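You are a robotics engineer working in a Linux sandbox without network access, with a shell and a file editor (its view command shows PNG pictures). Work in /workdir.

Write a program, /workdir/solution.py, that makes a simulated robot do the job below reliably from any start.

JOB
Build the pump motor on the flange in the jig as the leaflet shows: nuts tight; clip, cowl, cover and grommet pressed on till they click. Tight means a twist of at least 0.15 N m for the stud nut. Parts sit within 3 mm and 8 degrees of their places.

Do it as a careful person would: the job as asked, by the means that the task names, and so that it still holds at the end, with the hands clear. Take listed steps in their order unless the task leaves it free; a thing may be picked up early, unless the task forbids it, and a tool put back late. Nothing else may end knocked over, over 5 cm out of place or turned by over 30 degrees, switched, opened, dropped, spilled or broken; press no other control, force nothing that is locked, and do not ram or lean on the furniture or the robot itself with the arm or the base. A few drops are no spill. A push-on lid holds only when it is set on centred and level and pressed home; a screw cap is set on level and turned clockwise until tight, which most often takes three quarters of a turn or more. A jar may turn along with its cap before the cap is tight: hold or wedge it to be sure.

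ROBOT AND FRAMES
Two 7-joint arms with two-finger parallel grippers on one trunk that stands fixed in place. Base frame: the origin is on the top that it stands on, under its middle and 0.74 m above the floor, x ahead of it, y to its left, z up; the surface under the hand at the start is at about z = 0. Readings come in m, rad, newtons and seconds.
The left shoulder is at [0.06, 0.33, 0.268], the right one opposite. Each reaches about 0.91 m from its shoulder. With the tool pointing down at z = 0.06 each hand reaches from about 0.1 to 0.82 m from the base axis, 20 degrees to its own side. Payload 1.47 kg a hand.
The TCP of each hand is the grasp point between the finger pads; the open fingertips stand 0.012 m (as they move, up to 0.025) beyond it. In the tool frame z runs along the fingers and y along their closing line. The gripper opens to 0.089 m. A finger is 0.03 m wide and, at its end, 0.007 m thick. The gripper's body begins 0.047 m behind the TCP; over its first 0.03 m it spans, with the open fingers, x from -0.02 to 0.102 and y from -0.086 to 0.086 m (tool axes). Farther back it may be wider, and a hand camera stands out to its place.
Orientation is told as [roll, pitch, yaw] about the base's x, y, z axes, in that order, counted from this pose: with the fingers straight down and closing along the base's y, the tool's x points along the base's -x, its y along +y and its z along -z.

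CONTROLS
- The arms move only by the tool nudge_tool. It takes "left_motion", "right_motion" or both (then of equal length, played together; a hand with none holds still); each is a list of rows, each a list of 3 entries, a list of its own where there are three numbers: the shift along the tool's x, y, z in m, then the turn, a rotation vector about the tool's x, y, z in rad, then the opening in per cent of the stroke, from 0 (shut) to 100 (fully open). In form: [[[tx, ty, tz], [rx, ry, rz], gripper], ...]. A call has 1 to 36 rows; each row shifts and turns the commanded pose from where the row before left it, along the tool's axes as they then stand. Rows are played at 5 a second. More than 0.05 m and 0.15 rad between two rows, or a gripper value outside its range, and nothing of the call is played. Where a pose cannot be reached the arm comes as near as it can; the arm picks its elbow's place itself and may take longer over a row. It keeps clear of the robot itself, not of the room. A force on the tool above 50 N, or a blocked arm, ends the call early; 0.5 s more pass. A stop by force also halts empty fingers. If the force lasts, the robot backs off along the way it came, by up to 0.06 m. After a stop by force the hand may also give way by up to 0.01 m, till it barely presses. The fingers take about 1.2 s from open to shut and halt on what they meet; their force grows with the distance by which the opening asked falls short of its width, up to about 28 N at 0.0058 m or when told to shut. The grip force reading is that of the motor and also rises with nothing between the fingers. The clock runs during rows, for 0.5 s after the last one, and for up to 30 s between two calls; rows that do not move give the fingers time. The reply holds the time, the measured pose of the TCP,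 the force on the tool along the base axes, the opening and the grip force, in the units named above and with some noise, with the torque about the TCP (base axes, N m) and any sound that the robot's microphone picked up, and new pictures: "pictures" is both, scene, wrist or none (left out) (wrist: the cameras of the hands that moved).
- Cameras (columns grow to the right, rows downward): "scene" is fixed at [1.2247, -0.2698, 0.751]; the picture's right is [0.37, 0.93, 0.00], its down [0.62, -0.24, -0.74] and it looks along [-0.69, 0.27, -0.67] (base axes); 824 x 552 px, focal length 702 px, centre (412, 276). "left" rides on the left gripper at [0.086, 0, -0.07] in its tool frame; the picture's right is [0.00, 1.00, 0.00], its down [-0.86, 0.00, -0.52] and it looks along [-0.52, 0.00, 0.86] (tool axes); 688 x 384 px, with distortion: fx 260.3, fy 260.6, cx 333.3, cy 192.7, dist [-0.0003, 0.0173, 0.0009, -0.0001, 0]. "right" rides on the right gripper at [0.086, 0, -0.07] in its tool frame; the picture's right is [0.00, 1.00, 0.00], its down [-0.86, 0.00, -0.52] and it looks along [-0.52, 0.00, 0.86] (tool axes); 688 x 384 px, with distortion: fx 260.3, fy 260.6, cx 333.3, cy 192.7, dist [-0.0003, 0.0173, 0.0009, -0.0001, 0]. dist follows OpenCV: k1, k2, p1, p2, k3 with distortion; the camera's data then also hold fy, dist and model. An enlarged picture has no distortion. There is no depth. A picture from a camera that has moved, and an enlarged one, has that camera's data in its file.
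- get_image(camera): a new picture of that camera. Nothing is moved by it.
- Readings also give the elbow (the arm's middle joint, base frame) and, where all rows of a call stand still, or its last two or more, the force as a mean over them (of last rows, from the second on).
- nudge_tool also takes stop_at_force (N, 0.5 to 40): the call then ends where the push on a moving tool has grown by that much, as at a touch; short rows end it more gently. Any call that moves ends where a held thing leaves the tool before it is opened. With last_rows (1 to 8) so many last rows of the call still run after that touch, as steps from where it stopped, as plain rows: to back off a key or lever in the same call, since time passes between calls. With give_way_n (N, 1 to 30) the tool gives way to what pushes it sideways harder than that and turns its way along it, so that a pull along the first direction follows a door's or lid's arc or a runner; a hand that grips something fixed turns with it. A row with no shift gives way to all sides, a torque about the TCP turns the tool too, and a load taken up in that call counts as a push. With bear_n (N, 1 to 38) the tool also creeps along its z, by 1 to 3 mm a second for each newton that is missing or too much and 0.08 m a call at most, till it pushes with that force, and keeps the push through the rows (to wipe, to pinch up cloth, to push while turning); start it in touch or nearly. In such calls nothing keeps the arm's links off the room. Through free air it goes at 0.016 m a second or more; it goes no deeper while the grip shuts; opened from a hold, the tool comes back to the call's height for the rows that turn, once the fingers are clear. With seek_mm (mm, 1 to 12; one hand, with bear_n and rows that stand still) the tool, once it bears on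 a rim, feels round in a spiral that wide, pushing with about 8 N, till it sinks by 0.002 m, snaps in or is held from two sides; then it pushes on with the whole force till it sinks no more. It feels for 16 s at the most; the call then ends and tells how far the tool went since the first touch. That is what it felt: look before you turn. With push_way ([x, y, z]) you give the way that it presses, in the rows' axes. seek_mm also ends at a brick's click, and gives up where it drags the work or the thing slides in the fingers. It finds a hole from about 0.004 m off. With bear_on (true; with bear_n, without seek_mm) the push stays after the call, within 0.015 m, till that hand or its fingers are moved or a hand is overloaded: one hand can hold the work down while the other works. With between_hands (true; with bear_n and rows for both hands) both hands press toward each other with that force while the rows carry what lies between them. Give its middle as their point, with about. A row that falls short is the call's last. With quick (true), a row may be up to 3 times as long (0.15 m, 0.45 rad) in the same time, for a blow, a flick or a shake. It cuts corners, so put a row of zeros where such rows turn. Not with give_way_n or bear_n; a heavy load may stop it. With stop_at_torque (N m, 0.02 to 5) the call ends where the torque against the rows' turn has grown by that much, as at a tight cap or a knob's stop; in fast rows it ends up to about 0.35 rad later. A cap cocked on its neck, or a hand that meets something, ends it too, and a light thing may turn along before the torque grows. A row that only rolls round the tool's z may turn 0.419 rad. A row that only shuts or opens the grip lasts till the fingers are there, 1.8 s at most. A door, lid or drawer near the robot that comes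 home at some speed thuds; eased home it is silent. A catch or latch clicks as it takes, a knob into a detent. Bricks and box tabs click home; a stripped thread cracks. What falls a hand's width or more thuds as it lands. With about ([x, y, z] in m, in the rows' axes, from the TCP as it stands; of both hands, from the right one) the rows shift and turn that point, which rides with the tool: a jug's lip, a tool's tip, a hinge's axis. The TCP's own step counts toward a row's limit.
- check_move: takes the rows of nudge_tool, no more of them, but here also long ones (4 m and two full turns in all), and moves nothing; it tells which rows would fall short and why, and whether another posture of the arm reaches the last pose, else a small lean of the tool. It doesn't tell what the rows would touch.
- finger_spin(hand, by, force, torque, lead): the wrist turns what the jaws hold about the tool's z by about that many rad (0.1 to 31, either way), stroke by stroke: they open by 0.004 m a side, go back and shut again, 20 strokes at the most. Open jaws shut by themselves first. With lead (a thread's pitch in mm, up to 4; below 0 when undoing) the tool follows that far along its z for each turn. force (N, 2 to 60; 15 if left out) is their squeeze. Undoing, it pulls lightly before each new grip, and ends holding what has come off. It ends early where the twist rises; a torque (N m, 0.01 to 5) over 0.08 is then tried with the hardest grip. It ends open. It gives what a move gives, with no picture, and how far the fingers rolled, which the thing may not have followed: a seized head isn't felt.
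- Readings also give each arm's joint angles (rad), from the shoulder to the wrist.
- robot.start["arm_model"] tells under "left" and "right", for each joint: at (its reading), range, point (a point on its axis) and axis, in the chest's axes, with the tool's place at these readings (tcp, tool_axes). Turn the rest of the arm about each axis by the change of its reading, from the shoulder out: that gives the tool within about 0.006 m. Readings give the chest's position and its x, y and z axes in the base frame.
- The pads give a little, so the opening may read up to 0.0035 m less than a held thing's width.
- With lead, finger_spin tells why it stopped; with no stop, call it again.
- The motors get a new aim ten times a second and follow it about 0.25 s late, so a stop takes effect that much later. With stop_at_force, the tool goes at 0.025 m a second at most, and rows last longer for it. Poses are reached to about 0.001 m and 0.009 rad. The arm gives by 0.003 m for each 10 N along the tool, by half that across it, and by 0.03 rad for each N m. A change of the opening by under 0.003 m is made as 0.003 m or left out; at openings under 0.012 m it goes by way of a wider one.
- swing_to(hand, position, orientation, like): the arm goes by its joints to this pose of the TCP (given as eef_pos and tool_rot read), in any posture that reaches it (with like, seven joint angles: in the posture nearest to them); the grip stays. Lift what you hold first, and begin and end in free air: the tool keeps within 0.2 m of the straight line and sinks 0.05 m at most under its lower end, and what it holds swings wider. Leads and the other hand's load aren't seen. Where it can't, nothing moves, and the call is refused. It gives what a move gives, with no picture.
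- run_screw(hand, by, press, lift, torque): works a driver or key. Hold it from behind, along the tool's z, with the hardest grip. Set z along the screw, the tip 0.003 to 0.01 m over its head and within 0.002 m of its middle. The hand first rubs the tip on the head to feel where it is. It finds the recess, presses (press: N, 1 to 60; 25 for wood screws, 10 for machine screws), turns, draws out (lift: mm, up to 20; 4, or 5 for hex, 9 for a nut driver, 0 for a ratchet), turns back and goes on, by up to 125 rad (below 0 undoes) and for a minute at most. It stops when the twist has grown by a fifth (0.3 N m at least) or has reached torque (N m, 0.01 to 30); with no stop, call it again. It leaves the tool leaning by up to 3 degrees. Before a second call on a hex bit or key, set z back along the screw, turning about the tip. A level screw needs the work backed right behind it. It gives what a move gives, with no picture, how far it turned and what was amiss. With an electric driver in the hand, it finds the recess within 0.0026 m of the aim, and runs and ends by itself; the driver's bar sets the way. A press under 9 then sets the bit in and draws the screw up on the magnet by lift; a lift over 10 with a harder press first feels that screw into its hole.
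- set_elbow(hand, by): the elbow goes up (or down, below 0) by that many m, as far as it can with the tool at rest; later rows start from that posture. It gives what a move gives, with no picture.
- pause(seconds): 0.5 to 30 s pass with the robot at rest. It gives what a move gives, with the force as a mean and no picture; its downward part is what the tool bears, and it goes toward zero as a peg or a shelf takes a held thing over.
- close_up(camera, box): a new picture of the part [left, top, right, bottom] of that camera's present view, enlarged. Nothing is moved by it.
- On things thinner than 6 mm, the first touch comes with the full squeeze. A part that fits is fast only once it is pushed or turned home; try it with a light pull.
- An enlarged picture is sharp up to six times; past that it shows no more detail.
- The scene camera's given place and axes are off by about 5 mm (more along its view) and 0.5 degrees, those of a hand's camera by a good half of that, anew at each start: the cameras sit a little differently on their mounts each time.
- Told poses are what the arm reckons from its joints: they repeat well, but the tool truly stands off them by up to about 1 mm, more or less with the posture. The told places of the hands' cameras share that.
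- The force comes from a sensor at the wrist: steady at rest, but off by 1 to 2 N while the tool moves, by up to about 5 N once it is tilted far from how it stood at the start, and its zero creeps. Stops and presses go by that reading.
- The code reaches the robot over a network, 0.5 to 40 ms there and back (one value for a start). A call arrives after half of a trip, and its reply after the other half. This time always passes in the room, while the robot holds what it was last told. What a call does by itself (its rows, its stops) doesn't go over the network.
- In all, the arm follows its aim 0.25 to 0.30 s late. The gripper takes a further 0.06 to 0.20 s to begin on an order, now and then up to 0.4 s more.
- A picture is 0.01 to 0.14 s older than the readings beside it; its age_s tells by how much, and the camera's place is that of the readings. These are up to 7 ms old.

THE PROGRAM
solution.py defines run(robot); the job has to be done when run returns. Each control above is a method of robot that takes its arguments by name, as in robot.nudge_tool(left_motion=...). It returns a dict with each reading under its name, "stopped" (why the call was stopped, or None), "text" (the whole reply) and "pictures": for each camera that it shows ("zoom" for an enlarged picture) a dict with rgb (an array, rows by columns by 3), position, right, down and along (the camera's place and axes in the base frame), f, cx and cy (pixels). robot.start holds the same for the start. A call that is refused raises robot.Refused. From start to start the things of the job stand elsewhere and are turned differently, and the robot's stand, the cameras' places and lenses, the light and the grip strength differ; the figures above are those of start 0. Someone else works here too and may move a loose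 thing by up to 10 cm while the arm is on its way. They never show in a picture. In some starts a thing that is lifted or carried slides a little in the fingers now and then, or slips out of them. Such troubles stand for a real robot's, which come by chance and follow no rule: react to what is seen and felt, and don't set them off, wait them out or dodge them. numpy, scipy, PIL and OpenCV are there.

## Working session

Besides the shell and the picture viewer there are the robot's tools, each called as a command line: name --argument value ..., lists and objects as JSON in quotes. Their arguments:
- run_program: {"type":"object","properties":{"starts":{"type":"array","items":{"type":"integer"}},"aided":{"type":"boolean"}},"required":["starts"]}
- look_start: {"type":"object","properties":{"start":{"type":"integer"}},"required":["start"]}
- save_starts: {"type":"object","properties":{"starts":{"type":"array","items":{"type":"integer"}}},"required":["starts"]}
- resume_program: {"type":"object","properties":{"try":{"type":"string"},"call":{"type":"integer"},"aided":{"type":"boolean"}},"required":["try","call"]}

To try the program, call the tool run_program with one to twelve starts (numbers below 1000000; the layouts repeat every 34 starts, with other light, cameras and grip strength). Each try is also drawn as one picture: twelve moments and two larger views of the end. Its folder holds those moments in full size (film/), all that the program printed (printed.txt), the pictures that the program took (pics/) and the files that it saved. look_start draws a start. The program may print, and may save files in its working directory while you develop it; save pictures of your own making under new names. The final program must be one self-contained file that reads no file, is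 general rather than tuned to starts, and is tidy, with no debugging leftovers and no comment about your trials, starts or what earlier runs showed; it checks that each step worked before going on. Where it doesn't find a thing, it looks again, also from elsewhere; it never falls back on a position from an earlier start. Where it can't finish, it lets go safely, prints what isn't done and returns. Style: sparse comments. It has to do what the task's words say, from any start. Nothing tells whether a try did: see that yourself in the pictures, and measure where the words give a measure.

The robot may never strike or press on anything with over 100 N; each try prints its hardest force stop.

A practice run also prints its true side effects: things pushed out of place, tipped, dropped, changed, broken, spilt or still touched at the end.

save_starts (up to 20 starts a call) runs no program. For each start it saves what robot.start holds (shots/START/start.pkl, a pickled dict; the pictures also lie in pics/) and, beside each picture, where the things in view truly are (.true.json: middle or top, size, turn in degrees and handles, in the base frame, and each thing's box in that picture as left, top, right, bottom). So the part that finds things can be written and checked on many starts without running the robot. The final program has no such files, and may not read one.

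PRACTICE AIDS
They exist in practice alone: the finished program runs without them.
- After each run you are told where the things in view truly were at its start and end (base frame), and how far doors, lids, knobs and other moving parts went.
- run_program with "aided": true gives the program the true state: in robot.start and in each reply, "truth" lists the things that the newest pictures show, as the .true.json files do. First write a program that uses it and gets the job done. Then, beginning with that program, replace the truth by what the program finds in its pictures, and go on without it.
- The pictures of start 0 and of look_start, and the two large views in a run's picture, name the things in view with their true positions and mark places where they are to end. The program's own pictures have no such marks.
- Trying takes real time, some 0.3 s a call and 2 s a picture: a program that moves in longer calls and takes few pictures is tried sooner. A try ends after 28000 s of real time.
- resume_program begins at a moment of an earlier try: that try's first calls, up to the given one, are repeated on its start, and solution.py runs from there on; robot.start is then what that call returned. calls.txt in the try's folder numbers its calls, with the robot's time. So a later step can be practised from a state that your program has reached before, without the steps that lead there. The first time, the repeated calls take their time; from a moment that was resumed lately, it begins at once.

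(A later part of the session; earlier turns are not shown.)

```bash
cd /workdir && cat src/30_arm.py src/60_cell.py
```

```text
# ---------------------------------------------------------------- the arms

STIFFNESS = np.array([1500, 1500, 1000, 1000, 1000, 800, 800])


def fingertip(opening):
    """How far the fingertips stand beyond the TCP."""
    return np.sqrt(0.055 ** 2 - (opening / 2 - 0.009) ** 2) - 0.03004


def grid(*axes):
    return np.stack(np.meshgrid(*axes, indexing="ij"), -1).reshape(-1, len(axes))


@lru_cache
def gripper_balls(opening):
    """Balls (x, y, z, radius) that fill the gripper, in the tool frame."""
    face, tip = opening / 2 / MM, fingertip(opening) / MM
    finger = np.vstack([grid(np.linspace(-12, 12, 7), (0, 7), (0,), (0,)),
                        grid(np.linspace(-16, 16, 9), (0, 7), (-4, -9, -16, -24, -32, -40), (0,)),
                        grid((-5, 0, 5), (10,), (-11, -17, -23, -29, -35), (3,)),
                        grid((-5, 5), (9,), (-47,), (9,)),
                        grid((0,), (20,), (-62,), (11,))]) + (0, face, tip, 0)
    corner = np.array([0, 49 + 0.3 * opening / MM, -52 - 0.25 * opening / MM, 12])
    finger = np.vstack([finger, corner, (corner + finger[-1]) / 2])
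    body = np.vstack([grid((-6, 13), np.linspace(-39, 39, 7), (-61,), (15,)),
                      grid((2,), (-26, 0, 26), (-85,), (30,)), grid((0,), (-15, 15), (-120,), (40,)),
                      grid((-42,), (0,), (-93, -112), (19,)),
                      [(0, 0, -160, 52), (93, 0, -81, 21), (72, 0, -98, 12), (55, 0, -109, 12)]])
    return np.vstack([finger, finger * (1, -1, 1, 1), body]) * MM


def rough_balls(opening):
    """The gripper with fewer and larger balls."""
    balls = gripper_balls(opening)
    fingers = grid((-0.009, 0.009), np.array([-1, 1]) * (opening / 2 + 0.004), fingertip(opening) - np.array([8, 20, 32]) * MM, (0.01,))
    return np.vstack([fingers, balls[balls[:, 3] > 0.005]])


def gripper_shape(opening):
    face, tip = opening / 2 / MM, fingertip(opening) / MM
    shape = Shape().box((-22, 29), (-54, 54), (-120, -45))
    for side in (-1, 1):
        shape.box((-16.5, 16.5), (side * (face + 0.2), side * (face + 14)), (tip - 41, tip + 0.3))
        shape.box((-15, 15), (side * (face - 1), side * (face + 40)), (tip - 75, tip - 38))
    return shape


class Arm:
    """Kinematics for many postures at once."""

    def __init__(self, start, side):
        model = start["arm_model"][side]
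        chest = frame(start["chest position"], np.array(start["chest axes"]).T)
        self.zero, self.limits = np.array(model["at"]), np.array(model["range"])
        self.points, self.axes = carry(chest, model["point"]), unit(np.array(model["axis"]) @ chest[:3, :3].T)
        self.tool = chest @ frame(model["tcp"], turn(turn_vector(np.array(model["tool_axes"]).T)))
        self.shoulder = self.points[0]
        self.cross = np.cross(np.eye(3), self.axes[:, None])
        self.links, self.balls = self.body()

    def body(self):
        shoulder, top, elbow, wrist, hand = self.points[[1, 2, 3, 5, 6]]
        forearm = self.axes[4] * ((elbow - wrist) @ self.axes[4])
        balls = [(0, shoulder * (1, 1, share), 0.06) for share in (0.1, 0.3, 0.5, 0.7)]
        upper = top - shoulder
        across, bend, tilt = self.axes[[1, 3, 5]] * np.sign(self.axes[0, 2]) * np.array([[1], [-1], [-1]])
        balls += [(1, shoulder, 0.062), (3, elbow, 0.06), (4, elbow + 0.07 * bend, 0.058), (5, wrist, 0.055)]
        balls += [(2, shoulder + share * upper + off * across, 0.058)
                  for share, off in ((0, 0.085), (0.2, 0.08), (0.38, 0.04), (0.55, 0), (0.78, 0))]
        balls += [(4, wrist + share * forearm + off * bend, 0.052)
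                  for share, off in ((0.88, 0.06), (0.75, 0.02), (0.58, 0), (0.42, 0))]
        balls += [(5, wrist + share * forearm + off * tilt, 0.048) for share, off in ((0.28, 0.03), (0.14, 0.06), (0, 0.06))]
        balls += [(6, hand - back * self.tool[:3, 2], 0.05) for back in (0.01, 0.06, 0.11)]
        return np.array([ball[0] for ball in balls]), np.array([[*ball[1], ball[2]] for ball in balls])

    def chain(self, joints):
        angles = (np.atleast_2d(joints) - self.zero)[..., None, None]
        steps = np.tile(np.eye(4), (len(angles), 8, 1, 1))
        turns = np.eye(3) + np.sin(angles) * self.cross + (1 - np.cos(angles)) * (self.cross @ self.cross)
        steps[:, 1:, :3, :3] = turns
        steps[:, 1:, :3, 3] = self.points - (turns @ self.points[..., None])[..., 0]
        for i in range(2, 8):
            steps[:, i] = steps[:, i - 1] @ steps[:, i]
        return steps

    def poses(self, joints):
        return self.chain(joints)[:, 7] @ self.tool

    def bulk(self, joints):
        """The arm's balls, without the gripper's, for each posture."""
        links = self.chain(joints)[:, self.links]
        centres = (links[..., :3, :3] @ self.balls[:, :3, None])[..., 0] + links[..., :3, 3]
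        return np.concatenate([centres, np.broadcast_to(self.balls[:, 3:], (*centres.shape[:2], 1))], -1)

    def guess(self, poses, swivel):
        way = poses[:, :2, 3] - 0.25 * poses[:, :2, 2] - self.shoulder[:2]
        joints = np.tile([0.0, 0.0, swivel, 1.5, 0.0, 1.4, 0.0], (len(poses), 1))
        joints[:, 0] = np.arctan2(way[:, 1], way[:, 0]) * np.sign(self.axes[0, 2]) - swivel
        tools = self.poses(joints)
        roll = np.einsum("nij,ni->nj", tools[:, :3, :2], poses[:, :3, 0])
        joints[:, 6] = np.arctan2(roll[:, 1], roll[:, 0]) * np.sign(self.axes[6] @ self.tool[:3, 2])
        return joints

    def slopes(self, links):
        """How the tool shifts and turns with each joint."""
        axes = (links[:, :7, :3, :3] @ self.axes[..., None])[..., 0]
        points = (links[:, :7, :3, :3] @ self.points[..., None])[..., 0] + links[:, :7, :3, 3]
        return np.concatenate([np.cross(axes, (links[:, 7] @ self.tool)[:, None, :3, 3] - points), axes], -1)

    def give(self, joints):
        """How far the tool gives to a force, in m to the newton."""
        shifts = self.slopes(self.chain(joints))[0, :, :3]
        return shifts.T @ (shifts / STIFFNESS[:, None]) + np.diag([0.15, 0.15, 0.3]) * MM

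    def solve(self, poses, joints):
        """Postures that reach the poses with the third joint left as given, and which of them do."""
        joints = np.array(np.broadcast_to(joints, (len(poses), 7)))
        for _ in range(30):
            links = self.chain(joints)
            tools = links[:, 7] @ self.tool
            swing = turn_vector(poses[:, :3, :3] @ tools[:, :3, :3].transpose(0, 2, 1))
            error = np.c_[poses[:, :3, 3] - tools[:, :3, 3], 0.3 * swing]
            if norm(error).max() < 1e-4:
                break
            slopes = self.slopes(links) * (1, 1, 1, 0.3, 0.3, 0.3)
            slopes[:, 2] = 0
            square = slopes.transpose(0, 2, 1) @ slopes + 1e-4 * np.eye(6)
            step = (slopes @ np.linalg.solve(square, error[..., None]))[..., 0]
            joints += step / np.maximum(np.abs(step).max(1, keepdims=True) / 0.4, 1)
            joints[:, 6] = wrap(joints[:, 6])
        return joints, (norm(error) < 1e-3) & (self.slack(joints) > 0.06)

    def slack(self, joints):
        """How far the postures keep from the joints' ends and from a straight or folded elbow."""
        ends = np.minimum(joints - self.limits[:, 0], self.limits[:, 1] - joints).min(-1)
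        return np.minimum(ends, 1.4 - np.abs(joints[..., 3] - 1.6))
# ---------------------------------------------------------------- the bench and what is on it

def tool_pose(place, yaw, tilt=0.0):
    """Fingers down, the camera towards yaw; a tilt leans the fingers that way."""
    return frame(place, turn((0, 0, yaw + np.pi)) @ DOWN @ turn((0, tilt, 0)))


def heading(way):
    return np.arctan2(way[1], way[0])


class Cell:
    def __init__(self, robot):
        self.robot, self.readings, self.heard = robot, robot.start, 0
        self.scene = Mount(robot.start["pictures"]["scene"])
        self.hands = [Hand(self, side) for side in ("left", "right")]
        self.mast, self.furniture, self.jig, self.active = mast(), [], None, None
        self.loose, self.built = [], []
        self.unseen = [Thing("unseen", frame(), Shape().box((-1500, 1500), (-1500, 1500), (0, 133)))]

    def everything(self):
        return [*self.mast, *self.furniture, *self.unseen, *self.standing()]

    def standing(self):
        held = [hand.held for hand in self.hands]
        return [thing for thing in [self.jig, *self.built, *self.loose] if thing and thing not in held]

    def look(self, hand=None, point=None, radius=None):
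        """A picture by the hand's camera, or by the scene camera: all of it, or so far round a point."""
        start = self.robot.start["pictures"][hand.side if hand else "scene"]
        mount = hand.mount if hand else self.scene
        whole = View(start, mount)
        if hand:
            whole.told = hand.pose @ hand.camera
        centre, half = whole.size / 2, whole.size / 2
        if point is not None:
            way = unit(point - whole.eye) @ whole.pose[:3, :3]
            half = half * np.clip(radius * whole.scale(point) / max(way[2], 0.5) / half[1], 1 / 6, 1)
            centre = np.clip(whole.pixels(point), half, whole.size - half)
        box = [int(round(x)) for x in (*(centre - half), *(centre + half))]
        view = View(self.robot.close_up(camera=hand.side if hand else "scene", box=box)["pictures"]["zoom"], mount)
        view.screens = list(self.mast)
        view.balls = np.vstack([each.balls() for each in self.hands if each is not hand])
        if hand:
            view.screens.append(Thing("gripper", hand.pose, gripper_shape(hand.opening)))
            view.balls = np.vstack([view.balls, hand.arm.bulk(hand.joints)[0, hand.arm.links < 2]])
        keep(self, view, hand)  # DEV
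        return view

    def look_at(self, hand, thing, margin=0.006):
        return self.look(hand, thing.middle, thing.size + margin)

    def masked(self, view, but=None):
        others = [thing for thing in self.standing() if thing is not but]
        return view.robot | view.covered(others, 1) | view.covered(self.furniture[:2], 4)

    # ------------------------------------------------------------ getting to know the place

    def first_look(self):
        views = [self.look(hand) for hand in (None, *self.hands)]
        found = [item for view in views for item in spot(view, "jig", view.robot, np.array([0.45, 0, 0.5]))]
        score, self.jig = max(found, key=lambda item: item[0], default=(0, None))
        if score < 0.62:
            raise Trouble("the jig is not to be seen")
        self.map_furniture(views)
        return views

    def map_furniture(self, views):
        sheet, _ = find_leaflet(views, self.jig)
        self.furniture = [*leaflet(sheet), find_wall(views, sheet)]
        say("leaflet", sheet[:2, 3], np.degrees(yaw_of(sheet)), "wall", (inverse(sheet) @ self.furniture[2].pose)[1, 3])  # DEV

    def before_wall(self, points):
        return carry(inverse(self.furniture[2].pose), points)[..., 1] < 0

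    def parking(self, hand, away_from=None):
        """Postures that keep the arm far from the work, the best first."""
        work = np.array([self.jig.place, self.jig.place if away_from is None else away_from])
        column = np.array([(*place[:2], z, 0.0) for place in work for z in (0.15, 0.3, 0.45)])
        poses = [tool_pose(hand.arm.shoulder * (1, 1, 0) + (reach * np.cos(a), reach * np.sin(a), 0.37), a + roll)
                 for a in np.arange(-2.8, 2.81, 0.2) for reach in (0.24, 0.32) for roll in (1.57, -1.57)]
        joints, good = hand.postures(poses)
        joints = np.vstack([hand.joints, joints[good]])
        tool = placed(rough_balls(STROKE), hand.arm.poses(joints))
        balls = np.concatenate([hand.arm.bulk(joints)[:, hand.arm.links > 2], tool], 1)
        merit = np.minimum(apart(balls, column), 0.3) + 4 * np.minimum(hand.room(joints, STROKE), 0.03)
        merit -= 0.015 * np.abs(joints - hand.joints).max(1) + 0.02 * (np.arange(len(joints)) > 0)
        return joints[np.argsort(-merit)[:6]]

    def activate(self, hand, place=None):
        """Gives this hand the room: the other is folded away."""
        self.active, other = hand, hand.other
        for joints in self.parking(other, place):
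            try:
                if not np.array_equal(joints, other.joints):
                    other.travel(joints)
                return
            except Trouble:
                continue

    @contextmanager
    def other_parked(self, hand, place):
        """For planning: takes the other arm as folded away."""
        hand.other.supposed = self.parking(hand.other, place)[0]
        try:
            yield
        finally:
            hand.other.supposed = None

    def visit(self, hand, poses):
        """Goes to each pose that the hand can get to."""
        joints, good = hand.postures(poses)
        joints = joints[good & (hand.room(joints) > 0.012)]
        order = np.argsort(joints[:, 6]) if len(joints) else []
        for goal in joints[order[::-1] if hand.joints[6] > 0 else order]:
            try:
                hand.travel(goal)
            except Trouble:
                continue
            yield

    def calibrate(self, hand):
        """Finds the jig and the camera's true seat from views on all sides."""
        self.activate(hand)
        outward = heading(self.jig.place - hand.arm.shoulder)
        poses = [tool_pose(self.jig.place, outward + roll) @ frame(offset)
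                 for roll, offset in ((0.6, (0, 0.04, -0.175)), (1.9, (-0.02, -0.04, -0.175)), (3.14, (0, 0, -0.23)),
                                      (-1.9, (0.02, 0.04, -0.175)), (-0.6, (0, -0.04, -0.175)))]
        close, wide = [], []
        for _ in self.visit(hand, poses):
            close.append(self.look(hand, self.jig.place + 0.05 * UP, 0.08))
            wide.append(self.look(hand))
        if len(close) < 3:
            raise Trouble(f"the {hand.side} hand cannot get round the jig")
        hand.mount.learn_bench(np.vstack([view.rgb for view in wide]))
        if not hand.other.calibrated:
            self.jig = max((settle(view, self.jig, view.robot, 0.025) for view in wide), key=lambda item: item[0])[1]
        for search in (0.008, 0.002):
            support = fit(self.jig, close, freedom(5, 0.05, 0.01, 3), search, self.loose, freedom(3, 3, 0.4, 0.4))
            if not hand.other.calibrated:
                turned = [Thing("jig", self.jig.pose @ level(yaw=i * np.pi / 2)) for i in range(4)]
                self.jig = max(turned, key=lambda jig: fit(jig, close, freedom(1, 0.05, 0.01, 0.5), 0, self.loose))
        say("calibrated", hand.side, len(close), support, self.jig.place / MM, np.degrees(yaw_of(self.jig.pose)), hand.mount.pose[:3, 3] / MM, turn_vector(hand.mount.pose[:3, :3]) / MM)  # DEV
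        if support < 0.45:
            raise Trouble("the jig cannot be measured")
        hand.calibrated = True
        return wide

    # ------------------------------------------------------------ finding the parts

    def missing(self):
        known = [thing.name for thing in [self.jig, *self.built, *self.loose]]
        return [name for name in SHAPES if known.count(name) < COUNTS[name]]

    def confirm(self, hand, thing, reach):
        """Looks closely at a thing, corrects its pose and tells how sure it is to be there."""
        view = self.look_at(hand, thing, reach + 0.004)
        masked, screens = self.masked(view, thing), [other for other in self.standing() if other is not thing]
        trials = [Thing(thing.name, thing.pose), Thing(thing.name, likeness(view, thing, masked, reach)[1])]
        scores = [fit(trial, [view], freedom(5, 0.4, 0.01, 5 if thing.name in PERIODS else 0.01), search, screens)
                  * likeness(view, trial, masked, 0)[0] for trial, search in zip(trials, (reach, 0.003))]
        best = int(np.argmax(scores))
        note("confirm", view, trials[best], scores[best], screens)  # DEV
        say("  confirm", thing.name, np.round(scores, 2), trials[best].place / MM, "moved", (trials[best].place - thing.place) / MM)  # DEV
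        if scores[best] > SURE:
            thing.pose = trials[best].pose
        return scores[best]

    def scan(self, hand, view=None):
        """Adds the missing things that this camera sees from where it is."""
        view = view or self.look(hand)
        masked, area = self.masked(view), np.r_[self.jig.place[:2], 0.68]
        found = [item for name in self.missing() for item in spot(view, name, masked, area, COUNTS[name] + 3)]
        for score, thing in sorted(found, key=lambda item: -item[0]):
            free = all(other.distance(thing.middle[None])[0] > 0.004 for other in self.standing())
            if score > 0.45 and free and self.before_wall(thing.place) and thing.name in self.missing():
                say("  try", thing.name, round(score, 2))  # DEV
                if self.confirm(hand, thing, 0.006) > SURE:
                    self.loose.append(thing)

    def survey(self, wanted=None):
        """Looks from one place after another till the wanted things are found."""
        def done():
            return not set(self.missing()) & set(wanted or SHAPES)

        hands = sorted((hand for hand in self.hands if hand.calibrated), key=lambda hand: norm(hand.pose[:3, 3] - self.jig.place))
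        self.scan(self.active)
        for radius in (0.0, 0.22, 0.38):
            for hand in hands[:1] if radius == 0 else hands:
                if not done():
                    self.activate(hand)
                    turns = np.arange(0.5, 2 * np.pi, np.pi / (2 if radius == 0 else 4)) + heading(self.jig.place - hand.arm.shoulder)
                    poses = [tool_pose(self.jig.place + (radius * np.cos(a), radius * np.sin(a), 0.3 - radius / 5), a + np.pi * (radius < 0.3))
                             for a in turns]
                    for _ in self.visit(hand, poses):
                        self.scan(hand)
                        if done():
                            break
                    else:
                        self.scan(None)
        return done()


SURE = 0.33
```

```bash
cd /workdir && cat src/40_views.py src/45_edges.py
```

```text
# ---------------------------------------------------------------- pictures

# Mean and spread of log(R/G), log(B/G) and log(G), each counted from the bench's.
COLOURS = {
    "bench": [(0, 0, 0, 0.05, 0.04, 0.13), (0, 0, -0.3, 0.08, 0.06, 0.35)],
    "black": [(0.22, 0.1, -1.15, 0.13, 0.11, 0.5)],
    "plate": [(0.22, 0.1, -1.1, 0.13, 0.11, 0.5)],
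    "steel": [(0.23, 0.12, 0.15, 0.06, 0.06, 0.45), (0.14, 0.06, -0.5, 0.1, 0.08, 0.5)],
    "ribbed": [(0.15, 0.08, -0.7, 0.12, 0.09, 0.7)],
    "white": [(0.23, 0.1, 0.25, 0.06, 0.06, 0.45)],
    "grey": [(0.23, 0.12, -0.1, 0.06, 0.05, 0.3)],
    "beige": [(0.28, -0.06, 0.3, 0.06, 0.08, 0.35)],
    "paper": [(0.27, 0.03, 0.25, 0.05, 0.05, 0.25)],
    "brass": [(0.42, -0.7, -0.2, 0.13, 0.28, 0.55)],
    "orange": [(0.75, -0.2, 0.05, 0.25, 0.22, 0.3)],
    "copper": [(0.6, -0.05, -1.1, 0.4, 0.2, 0.5)],
    "red": [(1.3, 0.03, -0.85, 0.3, 0.15, 0.45)],
    "teal": [(-0.6, 0.02, -0.75, 0.28, 0.09, 0.55)],
    "green": [(-0.52, -0.3, -0.2, 0.2, 0.1, 0.35)],
    "blue": [(-0.2, 0.7, -0.7, 0.3, 0.25, 0.35)],
}


def sample(image, pixels):
    spots = pixels.reshape(len(pixels), -1, 2).astype(np.float32)
    values = cv2.remap(image, spots, None, cv2.INTER_LINEAR, borderMode=cv2.BORDER_REPLICATE)
    return values.reshape(*pixels.shape[:-1], *image.shape[2:])


def blurred(image, sigma):
    return cv2.GaussianBlur(image, (0, 0), sigma)


def grown(mask, by):
    return cv2.dilate(mask.astype(np.uint8), cv2.getStructuringElement(cv2.MORPH_ELLIPSE, (2 * by + 1,) * 2)) > 0


def picture_pose(picture):
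    axes = np.c_[picture["right"], picture["down"], picture["along"]]
    return frame(picture["position"], turn(turn_vector(axes)))


class Mount:
    """How a camera truly sits against its told place, and how the bench looks to it."""

    def __init__(self, picture):
        self.pose = frame()
        self.learn_bench(picture["rgb"])

    def learn_bench(self, rgb):
        logs = np.log(rgb[::3, ::3].reshape(-1, 3) + 4.0)
        green = (np.abs(logs[:, 1] - logs[:, 0] - 0.3) < 0.15) & (logs[:, 1] - logs[:, 2] > 0.03)
        self.bench = np.median(logs[green], 0) if green.mean() > 0.03 else np.log([95.0, 121.0, 104.0])


class View:
    def __init__(self, picture, mount):
        self.rgb, self.mount, self.told = picture["rgb"], mount, picture_pose(picture)
        self.focal, self.centre = picture["f"], np.array([picture["cx"], picture["cy"]]) - 0.5
        self.size = np.array(self.rgb.shape[1::-1])
        self.screens, self.balls, self.matches = [], np.zeros((0, 4)), {}

    @property
    def pose(self):
        return self.told @ self.mount.pose

    @property
    def eye(self):
        return self.pose[:3, 3]

    def pixels(self, points):
        seen = carry(inverse(self.pose), points)
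        return seen[..., :2] / np.maximum(seen[..., 2:], 1e-3) * self.focal + self.centre

    def rays(self, pixels):
        flat = (pixels - self.centre) / self.focal
        return np.concatenate([flat, np.ones_like(flat[..., :1])], -1) @ self.pose[:3, :3].T

    def point(self, pixel, height):
        way = self.rays(pixel)
        return self.eye + way * (height - self.eye[2]) / way[..., 2:]

    def scale(self, point):
        """Pixels to the metre at a point."""
        return self.focal / max((point - self.eye) @ self.pose[:3, 2], 0.02)

    def inside(self, pixels, margin=0):
        return ((pixels >= margin) & (pixels <= self.size - 1 - margin)).all(-1)

    def hits(self, thing, pixels):
        back = inverse(thing.pose)
        return thing.shape.cast(carry(back, self.eye), self.rays(pixels) @ back[:3, :3].T)

    def box(self, thing):
        corners = self.pixels(carry(thing.pose, grid(*thing.shape.extent.T)))
        return corners.min(0), corners.max(0)

    def may_hide(self, screen, thing):
        way, off = thing.middle - self.eye, screen.middle - self.eye
        return norm(off - way * np.clip(off @ way / (way @ way), 0, 1)) < screen.size + thing.size

    def outline(self, thing):
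        mask = np.zeros(self.rgb.shape[:2], bool)
        low, high = (np.clip(corner, 0, self.size).astype(int) for corner in self.box(thing))
        if (high > low).all():
            count = np.minimum(high - low, 140)
            spots = grid((np.arange(count[1]) + 0.5) / count[1], (np.arange(count[0]) + 0.5) / count[0])[:, ::-1]
            hit = np.isfinite(self.hits(thing, low + spots * (high - low) - 0.5)).any(0).reshape(count[::-1])
            mask[low[1]:high[1], low[0]:high[0]] = cv2.resize(hit.astype(np.uint8), tuple(high - low)) > 0
        return mask

    @cached_property
    def arms(self):
        mask = np.zeros(self.rgb.shape[:2], np.uint8)
        for ball, pixel in zip(self.balls, self.pixels(self.balls[:, :3])):
            way = ball[:3] - self.eye
            slant = way @ self.pose[:3, 2] / norm(way)
            if slant > 0.5:
                radius = (ball[3] + 0.006) * self.scale(ball[:3]) / slant
                cv2.circle(mask, tuple(int(x) for x in pixel), int(radius), 1, -1)
        return mask > 0

    @cached_property
    def robot(self):
        """Where the robot stands in the picture."""
        return self.arms | self.covered(self.screens, 5)

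    def covered(self, things, margin):
        return grown(np.any([np.zeros(self.rgb.shape[:2], bool), *map(self.outline, things)], 0), margin)

    @cached_property
    def tones(self):
        return blurred(np.sqrt(self.rgb.astype(np.float32) / 255), 0.8)

    @cached_property
    def tints(self):
        logs = np.log(blurred(self.rgb.astype(np.float32), 0.6) + 4) - self.mount.bench.astype(np.float32)
        tints = np.dstack([logs[..., 0] - logs[..., 1], logs[..., 2] - logs[..., 1], logs[..., 1]])
        coarse = cv2.resize(tints, None, fx=0.125, fy=0.125, interpolation=cv2.INTER_AREA)
        drift = np.zeros_like(coarse)
        for spread, sigma in (((0.08, 0.07, 0.5), 25), ((0.06, 0.05, 0.25), 7)):
            weights = np.exp(-0.5 * (((coarse - drift) / np.float32(spread)) ** 2).sum(-1, keepdims=True))
            drift += blurred((coarse - drift) * weights, sigma) / (blurred(weights, sigma)[..., None] + 0.03)
        return tints - cv2.resize(drift, tuple(self.size))

    def density(self, colour):
        total = 0
        for row in np.float32(COLOURS[colour]):
            far = cv2.transform(np.square((self.tints - row[:3]) / row[3:]), np.ones((1, 3)))
            total = total + (1 + far / 12) ** -7.5 / (15.7 * row[3:].prod())
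        return total / len(COLOURS[colour])

    @cached_property
    def bench(self):
        return self.density("bench")

    def match(self, colour):
        """For each pixel, the chance that it has this colour rather than the bench's or any other."""
        if colour not in self.matches:
            if colour == "bench":
                self.matches[colour] = self.bench / (self.bench + 2)
            else:
                density = self.density(colour)
                self.matches[colour] = density / (density + 0.5 * self.bench + 0.12)
        return self.matches[colour]


# ---------------------------------------------------------------- finding things by colour and outline

def likeness(view, thing, masked, reach):
    """The best agreement with the picture within reach of the thing's place, and the pose that has it."""
    low, high = view.box(thing)
    step = int(max(np.ceil(np.sqrt((high - low).prod()) / 36), 1))
    if step > 60 or (high - low).min() < 4:
        return 0.0, thing.pose
    columns, rows = (np.arange(int(low[i]) - 3 * step, int(high[i]) + 4 * step, step) for i in (0, 1))
    spots = grid(rows, columns)[:, ::-1]
    hits = view.hits(thing, spots)
    body = np.isfinite(hits).any(0)
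    halo = (grown(body.reshape(len(rows), -1), 3) & ~grown(body.reshape(len(rows), -1), 1)).ravel()
    colours = np.array(thing.shape.colours, object)[hits.argmin(0)]
    span = reach * view.scale(thing.middle)
    stride = int(max(span // 4, 1))
    shifts = grid(*[np.arange(-int(span / stride + 0.5), int(span / stride + 0.5) + 1) * stride] * 2)

    def total(image, chosen):
        pixels = spots[chosen] + shifts[:, None]
        x, y = np.clip(pixels, 0, view.size - 1).transpose(2, 0, 1)
        shown = view.inside(pixels) & ~masked[y, x]
        return (image[y, x] * shown).sum(1), shown.sum(1)

    sums = [total(view.match(colour), body & (colours == colour)) for colour in set(colours[body]) - {None}]
    agree, shown = np.sum(sums, 0)
    bench, around = total(view.match("bench"), halo)
    hidden = (body & (colours != None)).sum() - shown
    scores = agree / (shown + 0.3 * hidden + 1e-6) * (0.3 + 0.7 * bench / (around + 0.15 * (halo.sum() - around)))
    best = scores.argmax()
    moved = view.point(view.pixels(thing.middle) + shifts[best], thing.middle[2]) - thing.middle
    return scores[best], shifted(thing.pose, moved)


def settle(view, thing, masked, reach):
    """Tries the places within reach and all turns."""
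    name, period = thing.name, PERIODS.get(thing.name)
    yaws = np.arange(0, period, 0.27) if period else [0.0]
    score, pose = max((likeness(view, Thing(name, level(*thing.place, yaw)), masked, reach) for yaw in yaws),
                      key=lambda found: found[0])
    for share in (0.3, 0.1):
        yaws = np.array([-0.35, 0, 0.35]) * share if period else [0.0]
        score, pose = max((likeness(view, Thing(name, pose @ level(yaw=yaw)), masked, reach * share) for yaw in yaws),
                          key=lambda found: found[0])
    return score, Thing(name, pose)


def candidates(view, name, masked, area, count):
    """Places in the area (x, y, radius) where a patch of the thing's colours stands out."""
    shape = SHAPES[name]
    colours, height, width = LOOKS.get(name, (shape.colours[:1], shape.height / 2, shape.radius))
    cell = max(width / 4, 0.002)
    steps = np.arange(-area[2] - 3 * width, area[2] + 3 * width, cell)
    points = grid(area[0] + steps, area[1] + steps, (height,)).reshape(len(steps), len(steps), 3)
    pixels = view.pixels(points)
    paint = sample(np.max([view.match(colour) for colour in colours], 0) * ~masked, pixels) * view.inside(pixels)
    paint = blurred(paint, 0.55 * width / cell) - blurred(paint, 1.5 * width / cell)
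    near = np.ones((2 * int(width / cell) + 1,) * 2, np.uint8)
    peaks = (paint >= cv2.dilate(paint, near)) & (paint > 0.1) & (norm(points[..., :2] - area[:2]) < area[2])
    return [point * (1, 1, 0) for point in points[peaks][np.argsort(-paint[peaks])[:count]]]


# What stands out in a thing of several colours: these colours, at this height, over this radius.
LOOKS = {
    "jig": (["plate", "steel", "beige"], 0.02, 0.075),
    "stator": (["teal", "black"], 0.04, 0.04),
    "shield": (["steel"], 0.014, 0.03),
    "rotor": (["ribbed", "steel"], 0.06, 0.018),
    "stand": (["beige"], 0.01, 0.024),
    "socket": (["beige"], 0.002, 0.018),
    "cover": (["black"], 0.012, 0.022),
    "capacitor": (["white", "blue", "black"], 0.02, 0.012),
    "connector": (["green"], 0.018, 0.011),
    "bearing": (["orange"], 0.008, 0.012),
}


def spot(view, name, masked, area, count=5):
    """Likely things of this kind in the area, the likeliest first, with their scores."""
    reach = {"stator": 0.035, "jig": 0.03, "rotor": 0.016}.get(name, 0.01)
    found = [settle(view, Thing(name, frame(place)), masked, reach) for place in candidates(view, name, masked, area, count)]
    return sorted(found, key=lambda item: -item[0])


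def evidence(views, colour, points):
    """Mean match of each row of points, from -1 to 1; what cannot be seen counts as 0."""
    total = 0
    for view in views:
        pixels = view.pixels(points)
        paint = (2 * blurred(view.match(colour), 1.5) - 1) * ~view.robot
        total = total + (sample(paint.astype(np.float32), pixels) * view.inside(pixels)).mean(-1)
    return total / len(views)


def find_leaflet(views, jig):
    """The leaflet's pose, at the middle of its lower edge, and how well it shows there."""
    along = np.linspace(-0.205, 0.205, 12)
    sheet = np.vstack([grid(along, (0,), (0.006, 0.1, 0.2, 0.29)), grid((-0.21, 0.21), (0,), np.linspace(0.02, 0.28, 8))])
    rim = np.vstack([grid(along, (0,), (0.325,)), grid((-0.24, 0.24), (0,), np.linspace(0.03, 0.28, 6))])
    lean = leaflet(frame())[0].pose
    sheet, rim, front = carry(lean, sheet), carry(lean, rim), grid(along, (-0.012,), (0,))
    trials = grid(np.arange(-0.15, 0.16, 0.03), np.arange(0.13, 0.36, 0.02), np.arange(0, 2 * np.pi, 0.1))
    for spread in (0.02, 0.007, None):
        poses = np.array([level(*jig.place, yaw) @ level(x, y) for x, y, yaw in trials])
        on, off, before = (points @ poses[:, :3, :3].transpose(0, 2, 1) + poses[:, None, :3, 3] for points in (sheet, rim, front))
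        scores = evidence(views, "paper", on) - 0.4 * evidence(views, "paper", off) + 0.4 * evidence(views, "bench", before)
        if spread:
            trials = trials[scores.argmax()] + grid(*[np.linspace(-1.5, 1.5, 9) * spread] * 3) * (2, 1, 3)
    return poses[scores.argmax()], scores.max()


def find_wall(views, sheet):
    """The partition behind the leaflet, put as near as it can be where its foot does not show."""
    trials = grid(np.arange(0.19, 0.33, 0.005), np.arange(-0.12, 0.121, 0.01))
    poses = np.array([sheet @ level(0, y, 0, yaw) for y, yaw in trials])
    along = np.r_[np.linspace(-0.7, -0.24, 20), np.linspace(0.24, 0.7, 20)]
    near, far = (grid(along, (y,), (0,)) @ poses[:, :3, :3].transpose(0, 2, 1) + poses[:, None, :3, 3] for y in (-0.015, 0.015))
    scores = evidence(views, "bench", near) - evidence(views, "bench", far) - 0.3 * trials[:, 0] - 0.2 * np.abs(trials[:, 1])
    return Thing("wall", poses[scores.argmax()], Shape().box((-1500, 1500), (-8, 45), (0, 520)))
# ---------------------------------------------------------------- measuring things by their edges

def freedom(across, up, lean, yaw):
    """How far a fit may be expected to move a thing, in mm and degrees."""
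    return np.r_[np.array([across, across, up]) * MM, np.radians([lean, lean, yaw])]


def shown_edges(view, thing, screens):
    """The edge points that the camera can see: in the thing's frame, as pixels, and their normals."""
    points, tangents = thing.shape.edges(carry(inverse(thing.pose), view.eye))
    spots = carry(thing.pose, points)
    pixels = view.pixels(spots)
    ways = unit(view.pixels(carry(thing.pose, points + 1e-4 * tangents)) - pixels)
    shown = view.inside(pixels, 4) & ~thing.shape.hides(thing.pose, view.eye, spots, 0.25 * MM)
    for screen in [*screens, *view.screens]:
        if screen is not thing and view.may_hide(screen, thing):
            shown &= ~screen.shape.hides(screen.pose, view.eye, spots, -0.2 * MM)
    shown[shown] = ~view.arms[pixels[shown, 1].astype(int), pixels[shown, 0].astype(int)]
    return points[shown], pixels[shown], ways[shown, ::-1] * (-1, 1)


def best_shift(view, pixels, normals, span):
    """The shift in the picture, up to span pixels, that lays the points on edges of their own slant."""
    stride = max(span / 12, 1.0)
    image = blurred(view.tones, 0.6 * stride)
    shifts = grid(*[np.arange(-span, span + 0.1, stride)] * 2)
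    keep = slice(None, None, max(len(pixels) // 160, 1))
    spots, across = pixels[keep, None] + shifts, stride * normals[keep, None]
    along = across[..., ::-1] * (-1, 1)
    step, slide = (norm(sample(image, spots + way) - sample(image, spots - way)) for way in (across, along))
    return shifts[(np.maximum(step - slide, 0) / (step + 0.025)).mean(0).argmax()], stride


def nearest_edges(view, pixels, normals, reach):
    """How far along its normal each point is from an edge of the picture, and that edge's strength."""
    offsets = np.arange(-reach - 1, reach + 1.01, 0.5)
    spots = pixels[:, None] + offsets[:, None] * normals[:, None]
    along = 2 * normals[:, None, ::-1] * (-1, 1)
    tones = sum(sample(view.tones, spots + side * along) for side in (-1, 0, 1)) / 3
    slope, offsets = norm(tones[:, 2:] - tones[:, :-2]), offsets[2:-2]
    left, middle, right = slope[:, :-2], slope[:, 1:-1], slope[:, 2:]
    merit = ((middle >= left) & (middle > right) & (middle > 0.005)) * np.sqrt(middle) * np.exp(-1.4 * (offsets / reach) ** 2)
    best = np.arange(len(merit)), merit.argmax(1)
    finer = 0.25 * (left - right)[best] / np.minimum((left - 2 * middle + right)[best], -1e-9)
    found = merit[best] > 0
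    return (offsets[best[1]] + finer) * found, middle[best] * found


def fit(thing, views, leeway, search, screens=(), mount_leeway=None):
    """Lays the thing's edges on those in the views and tells which share of them is there.

    With mount_leeway the place of the views' camera is fitted too."""
    mount = views[0].mount
    prior = np.r_[leeway, np.full(6, 1e-7) if mount_leeway is None else mount_leeway]
    moved, support = np.zeros(12), 0.0
    for stage, reach in enumerate((5, 5, 3, 2, 2)):
        rows = []
        for view in views:
            points, pixels, normals = shown_edges(view, thing, screens)
            if len(points) < 12:
                continue
            scale, shift, stride = view.scale(thing.middle), np.zeros(2), 1
            if stage == 0 and search * scale > 3:
                shift, stride = best_shift(view, pixels, normals, search * scale)
            offsets, strength = nearest_edges(view, pixels + shift, normals, max(reach, 1.5 * stride))
            seen = carry(inverse(view.pose) @ thing.pose, points)
            slope = np.c_[normals, -(normals * seen[:, :2]).sum(1) / seen[:, 2]] * view.focal / seen[:, 2:]
            own = slope @ view.pose[:3, :3].T @ thing.pose[:3, :3]
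            noise = np.hypot(0.35, 0.04 * MM * scale)
            rows.append(np.c_[own, np.cross(points, own), -slope, np.cross(slope, seen), offsets + normals @ shift,
                              strength, np.full((len(points), 2), (noise, 20 / len(points)))])
        if not rows:
            return 0.0
        rows = np.vstack(rows)
        slopes, (offsets, strength, noise, share) = rows[:, :12] * prior, rows[:, 12:].T
        step = np.zeros(12)
        for i in range(8):
            width = 1e3 if stage == i == 0 else noise * reach * (4 if stage == 0 and i < 3 else 0.7)
            weights = share * strength / (strength + 0.02) / noise ** 2 / (1 + ((offsets - slopes @ step) / width) ** 2) ** 2
            step = np.linalg.solve(slopes.T @ (slopes * weights[:, None]) + np.eye(12), slopes.T @ (weights * offsets) - moved)
        moved += step
        thing.pose, mount.pose = stepped(thing.pose, (step * prior)[:6]), stepped(mount.pose, (step * prior)[6:])
        close = np.abs(offsets - slopes @ step) < 2.2 * noise
        support = np.average(close * strength ** 2 / (strength ** 2 + 0.012 ** 2), weights=share)
    return support
```

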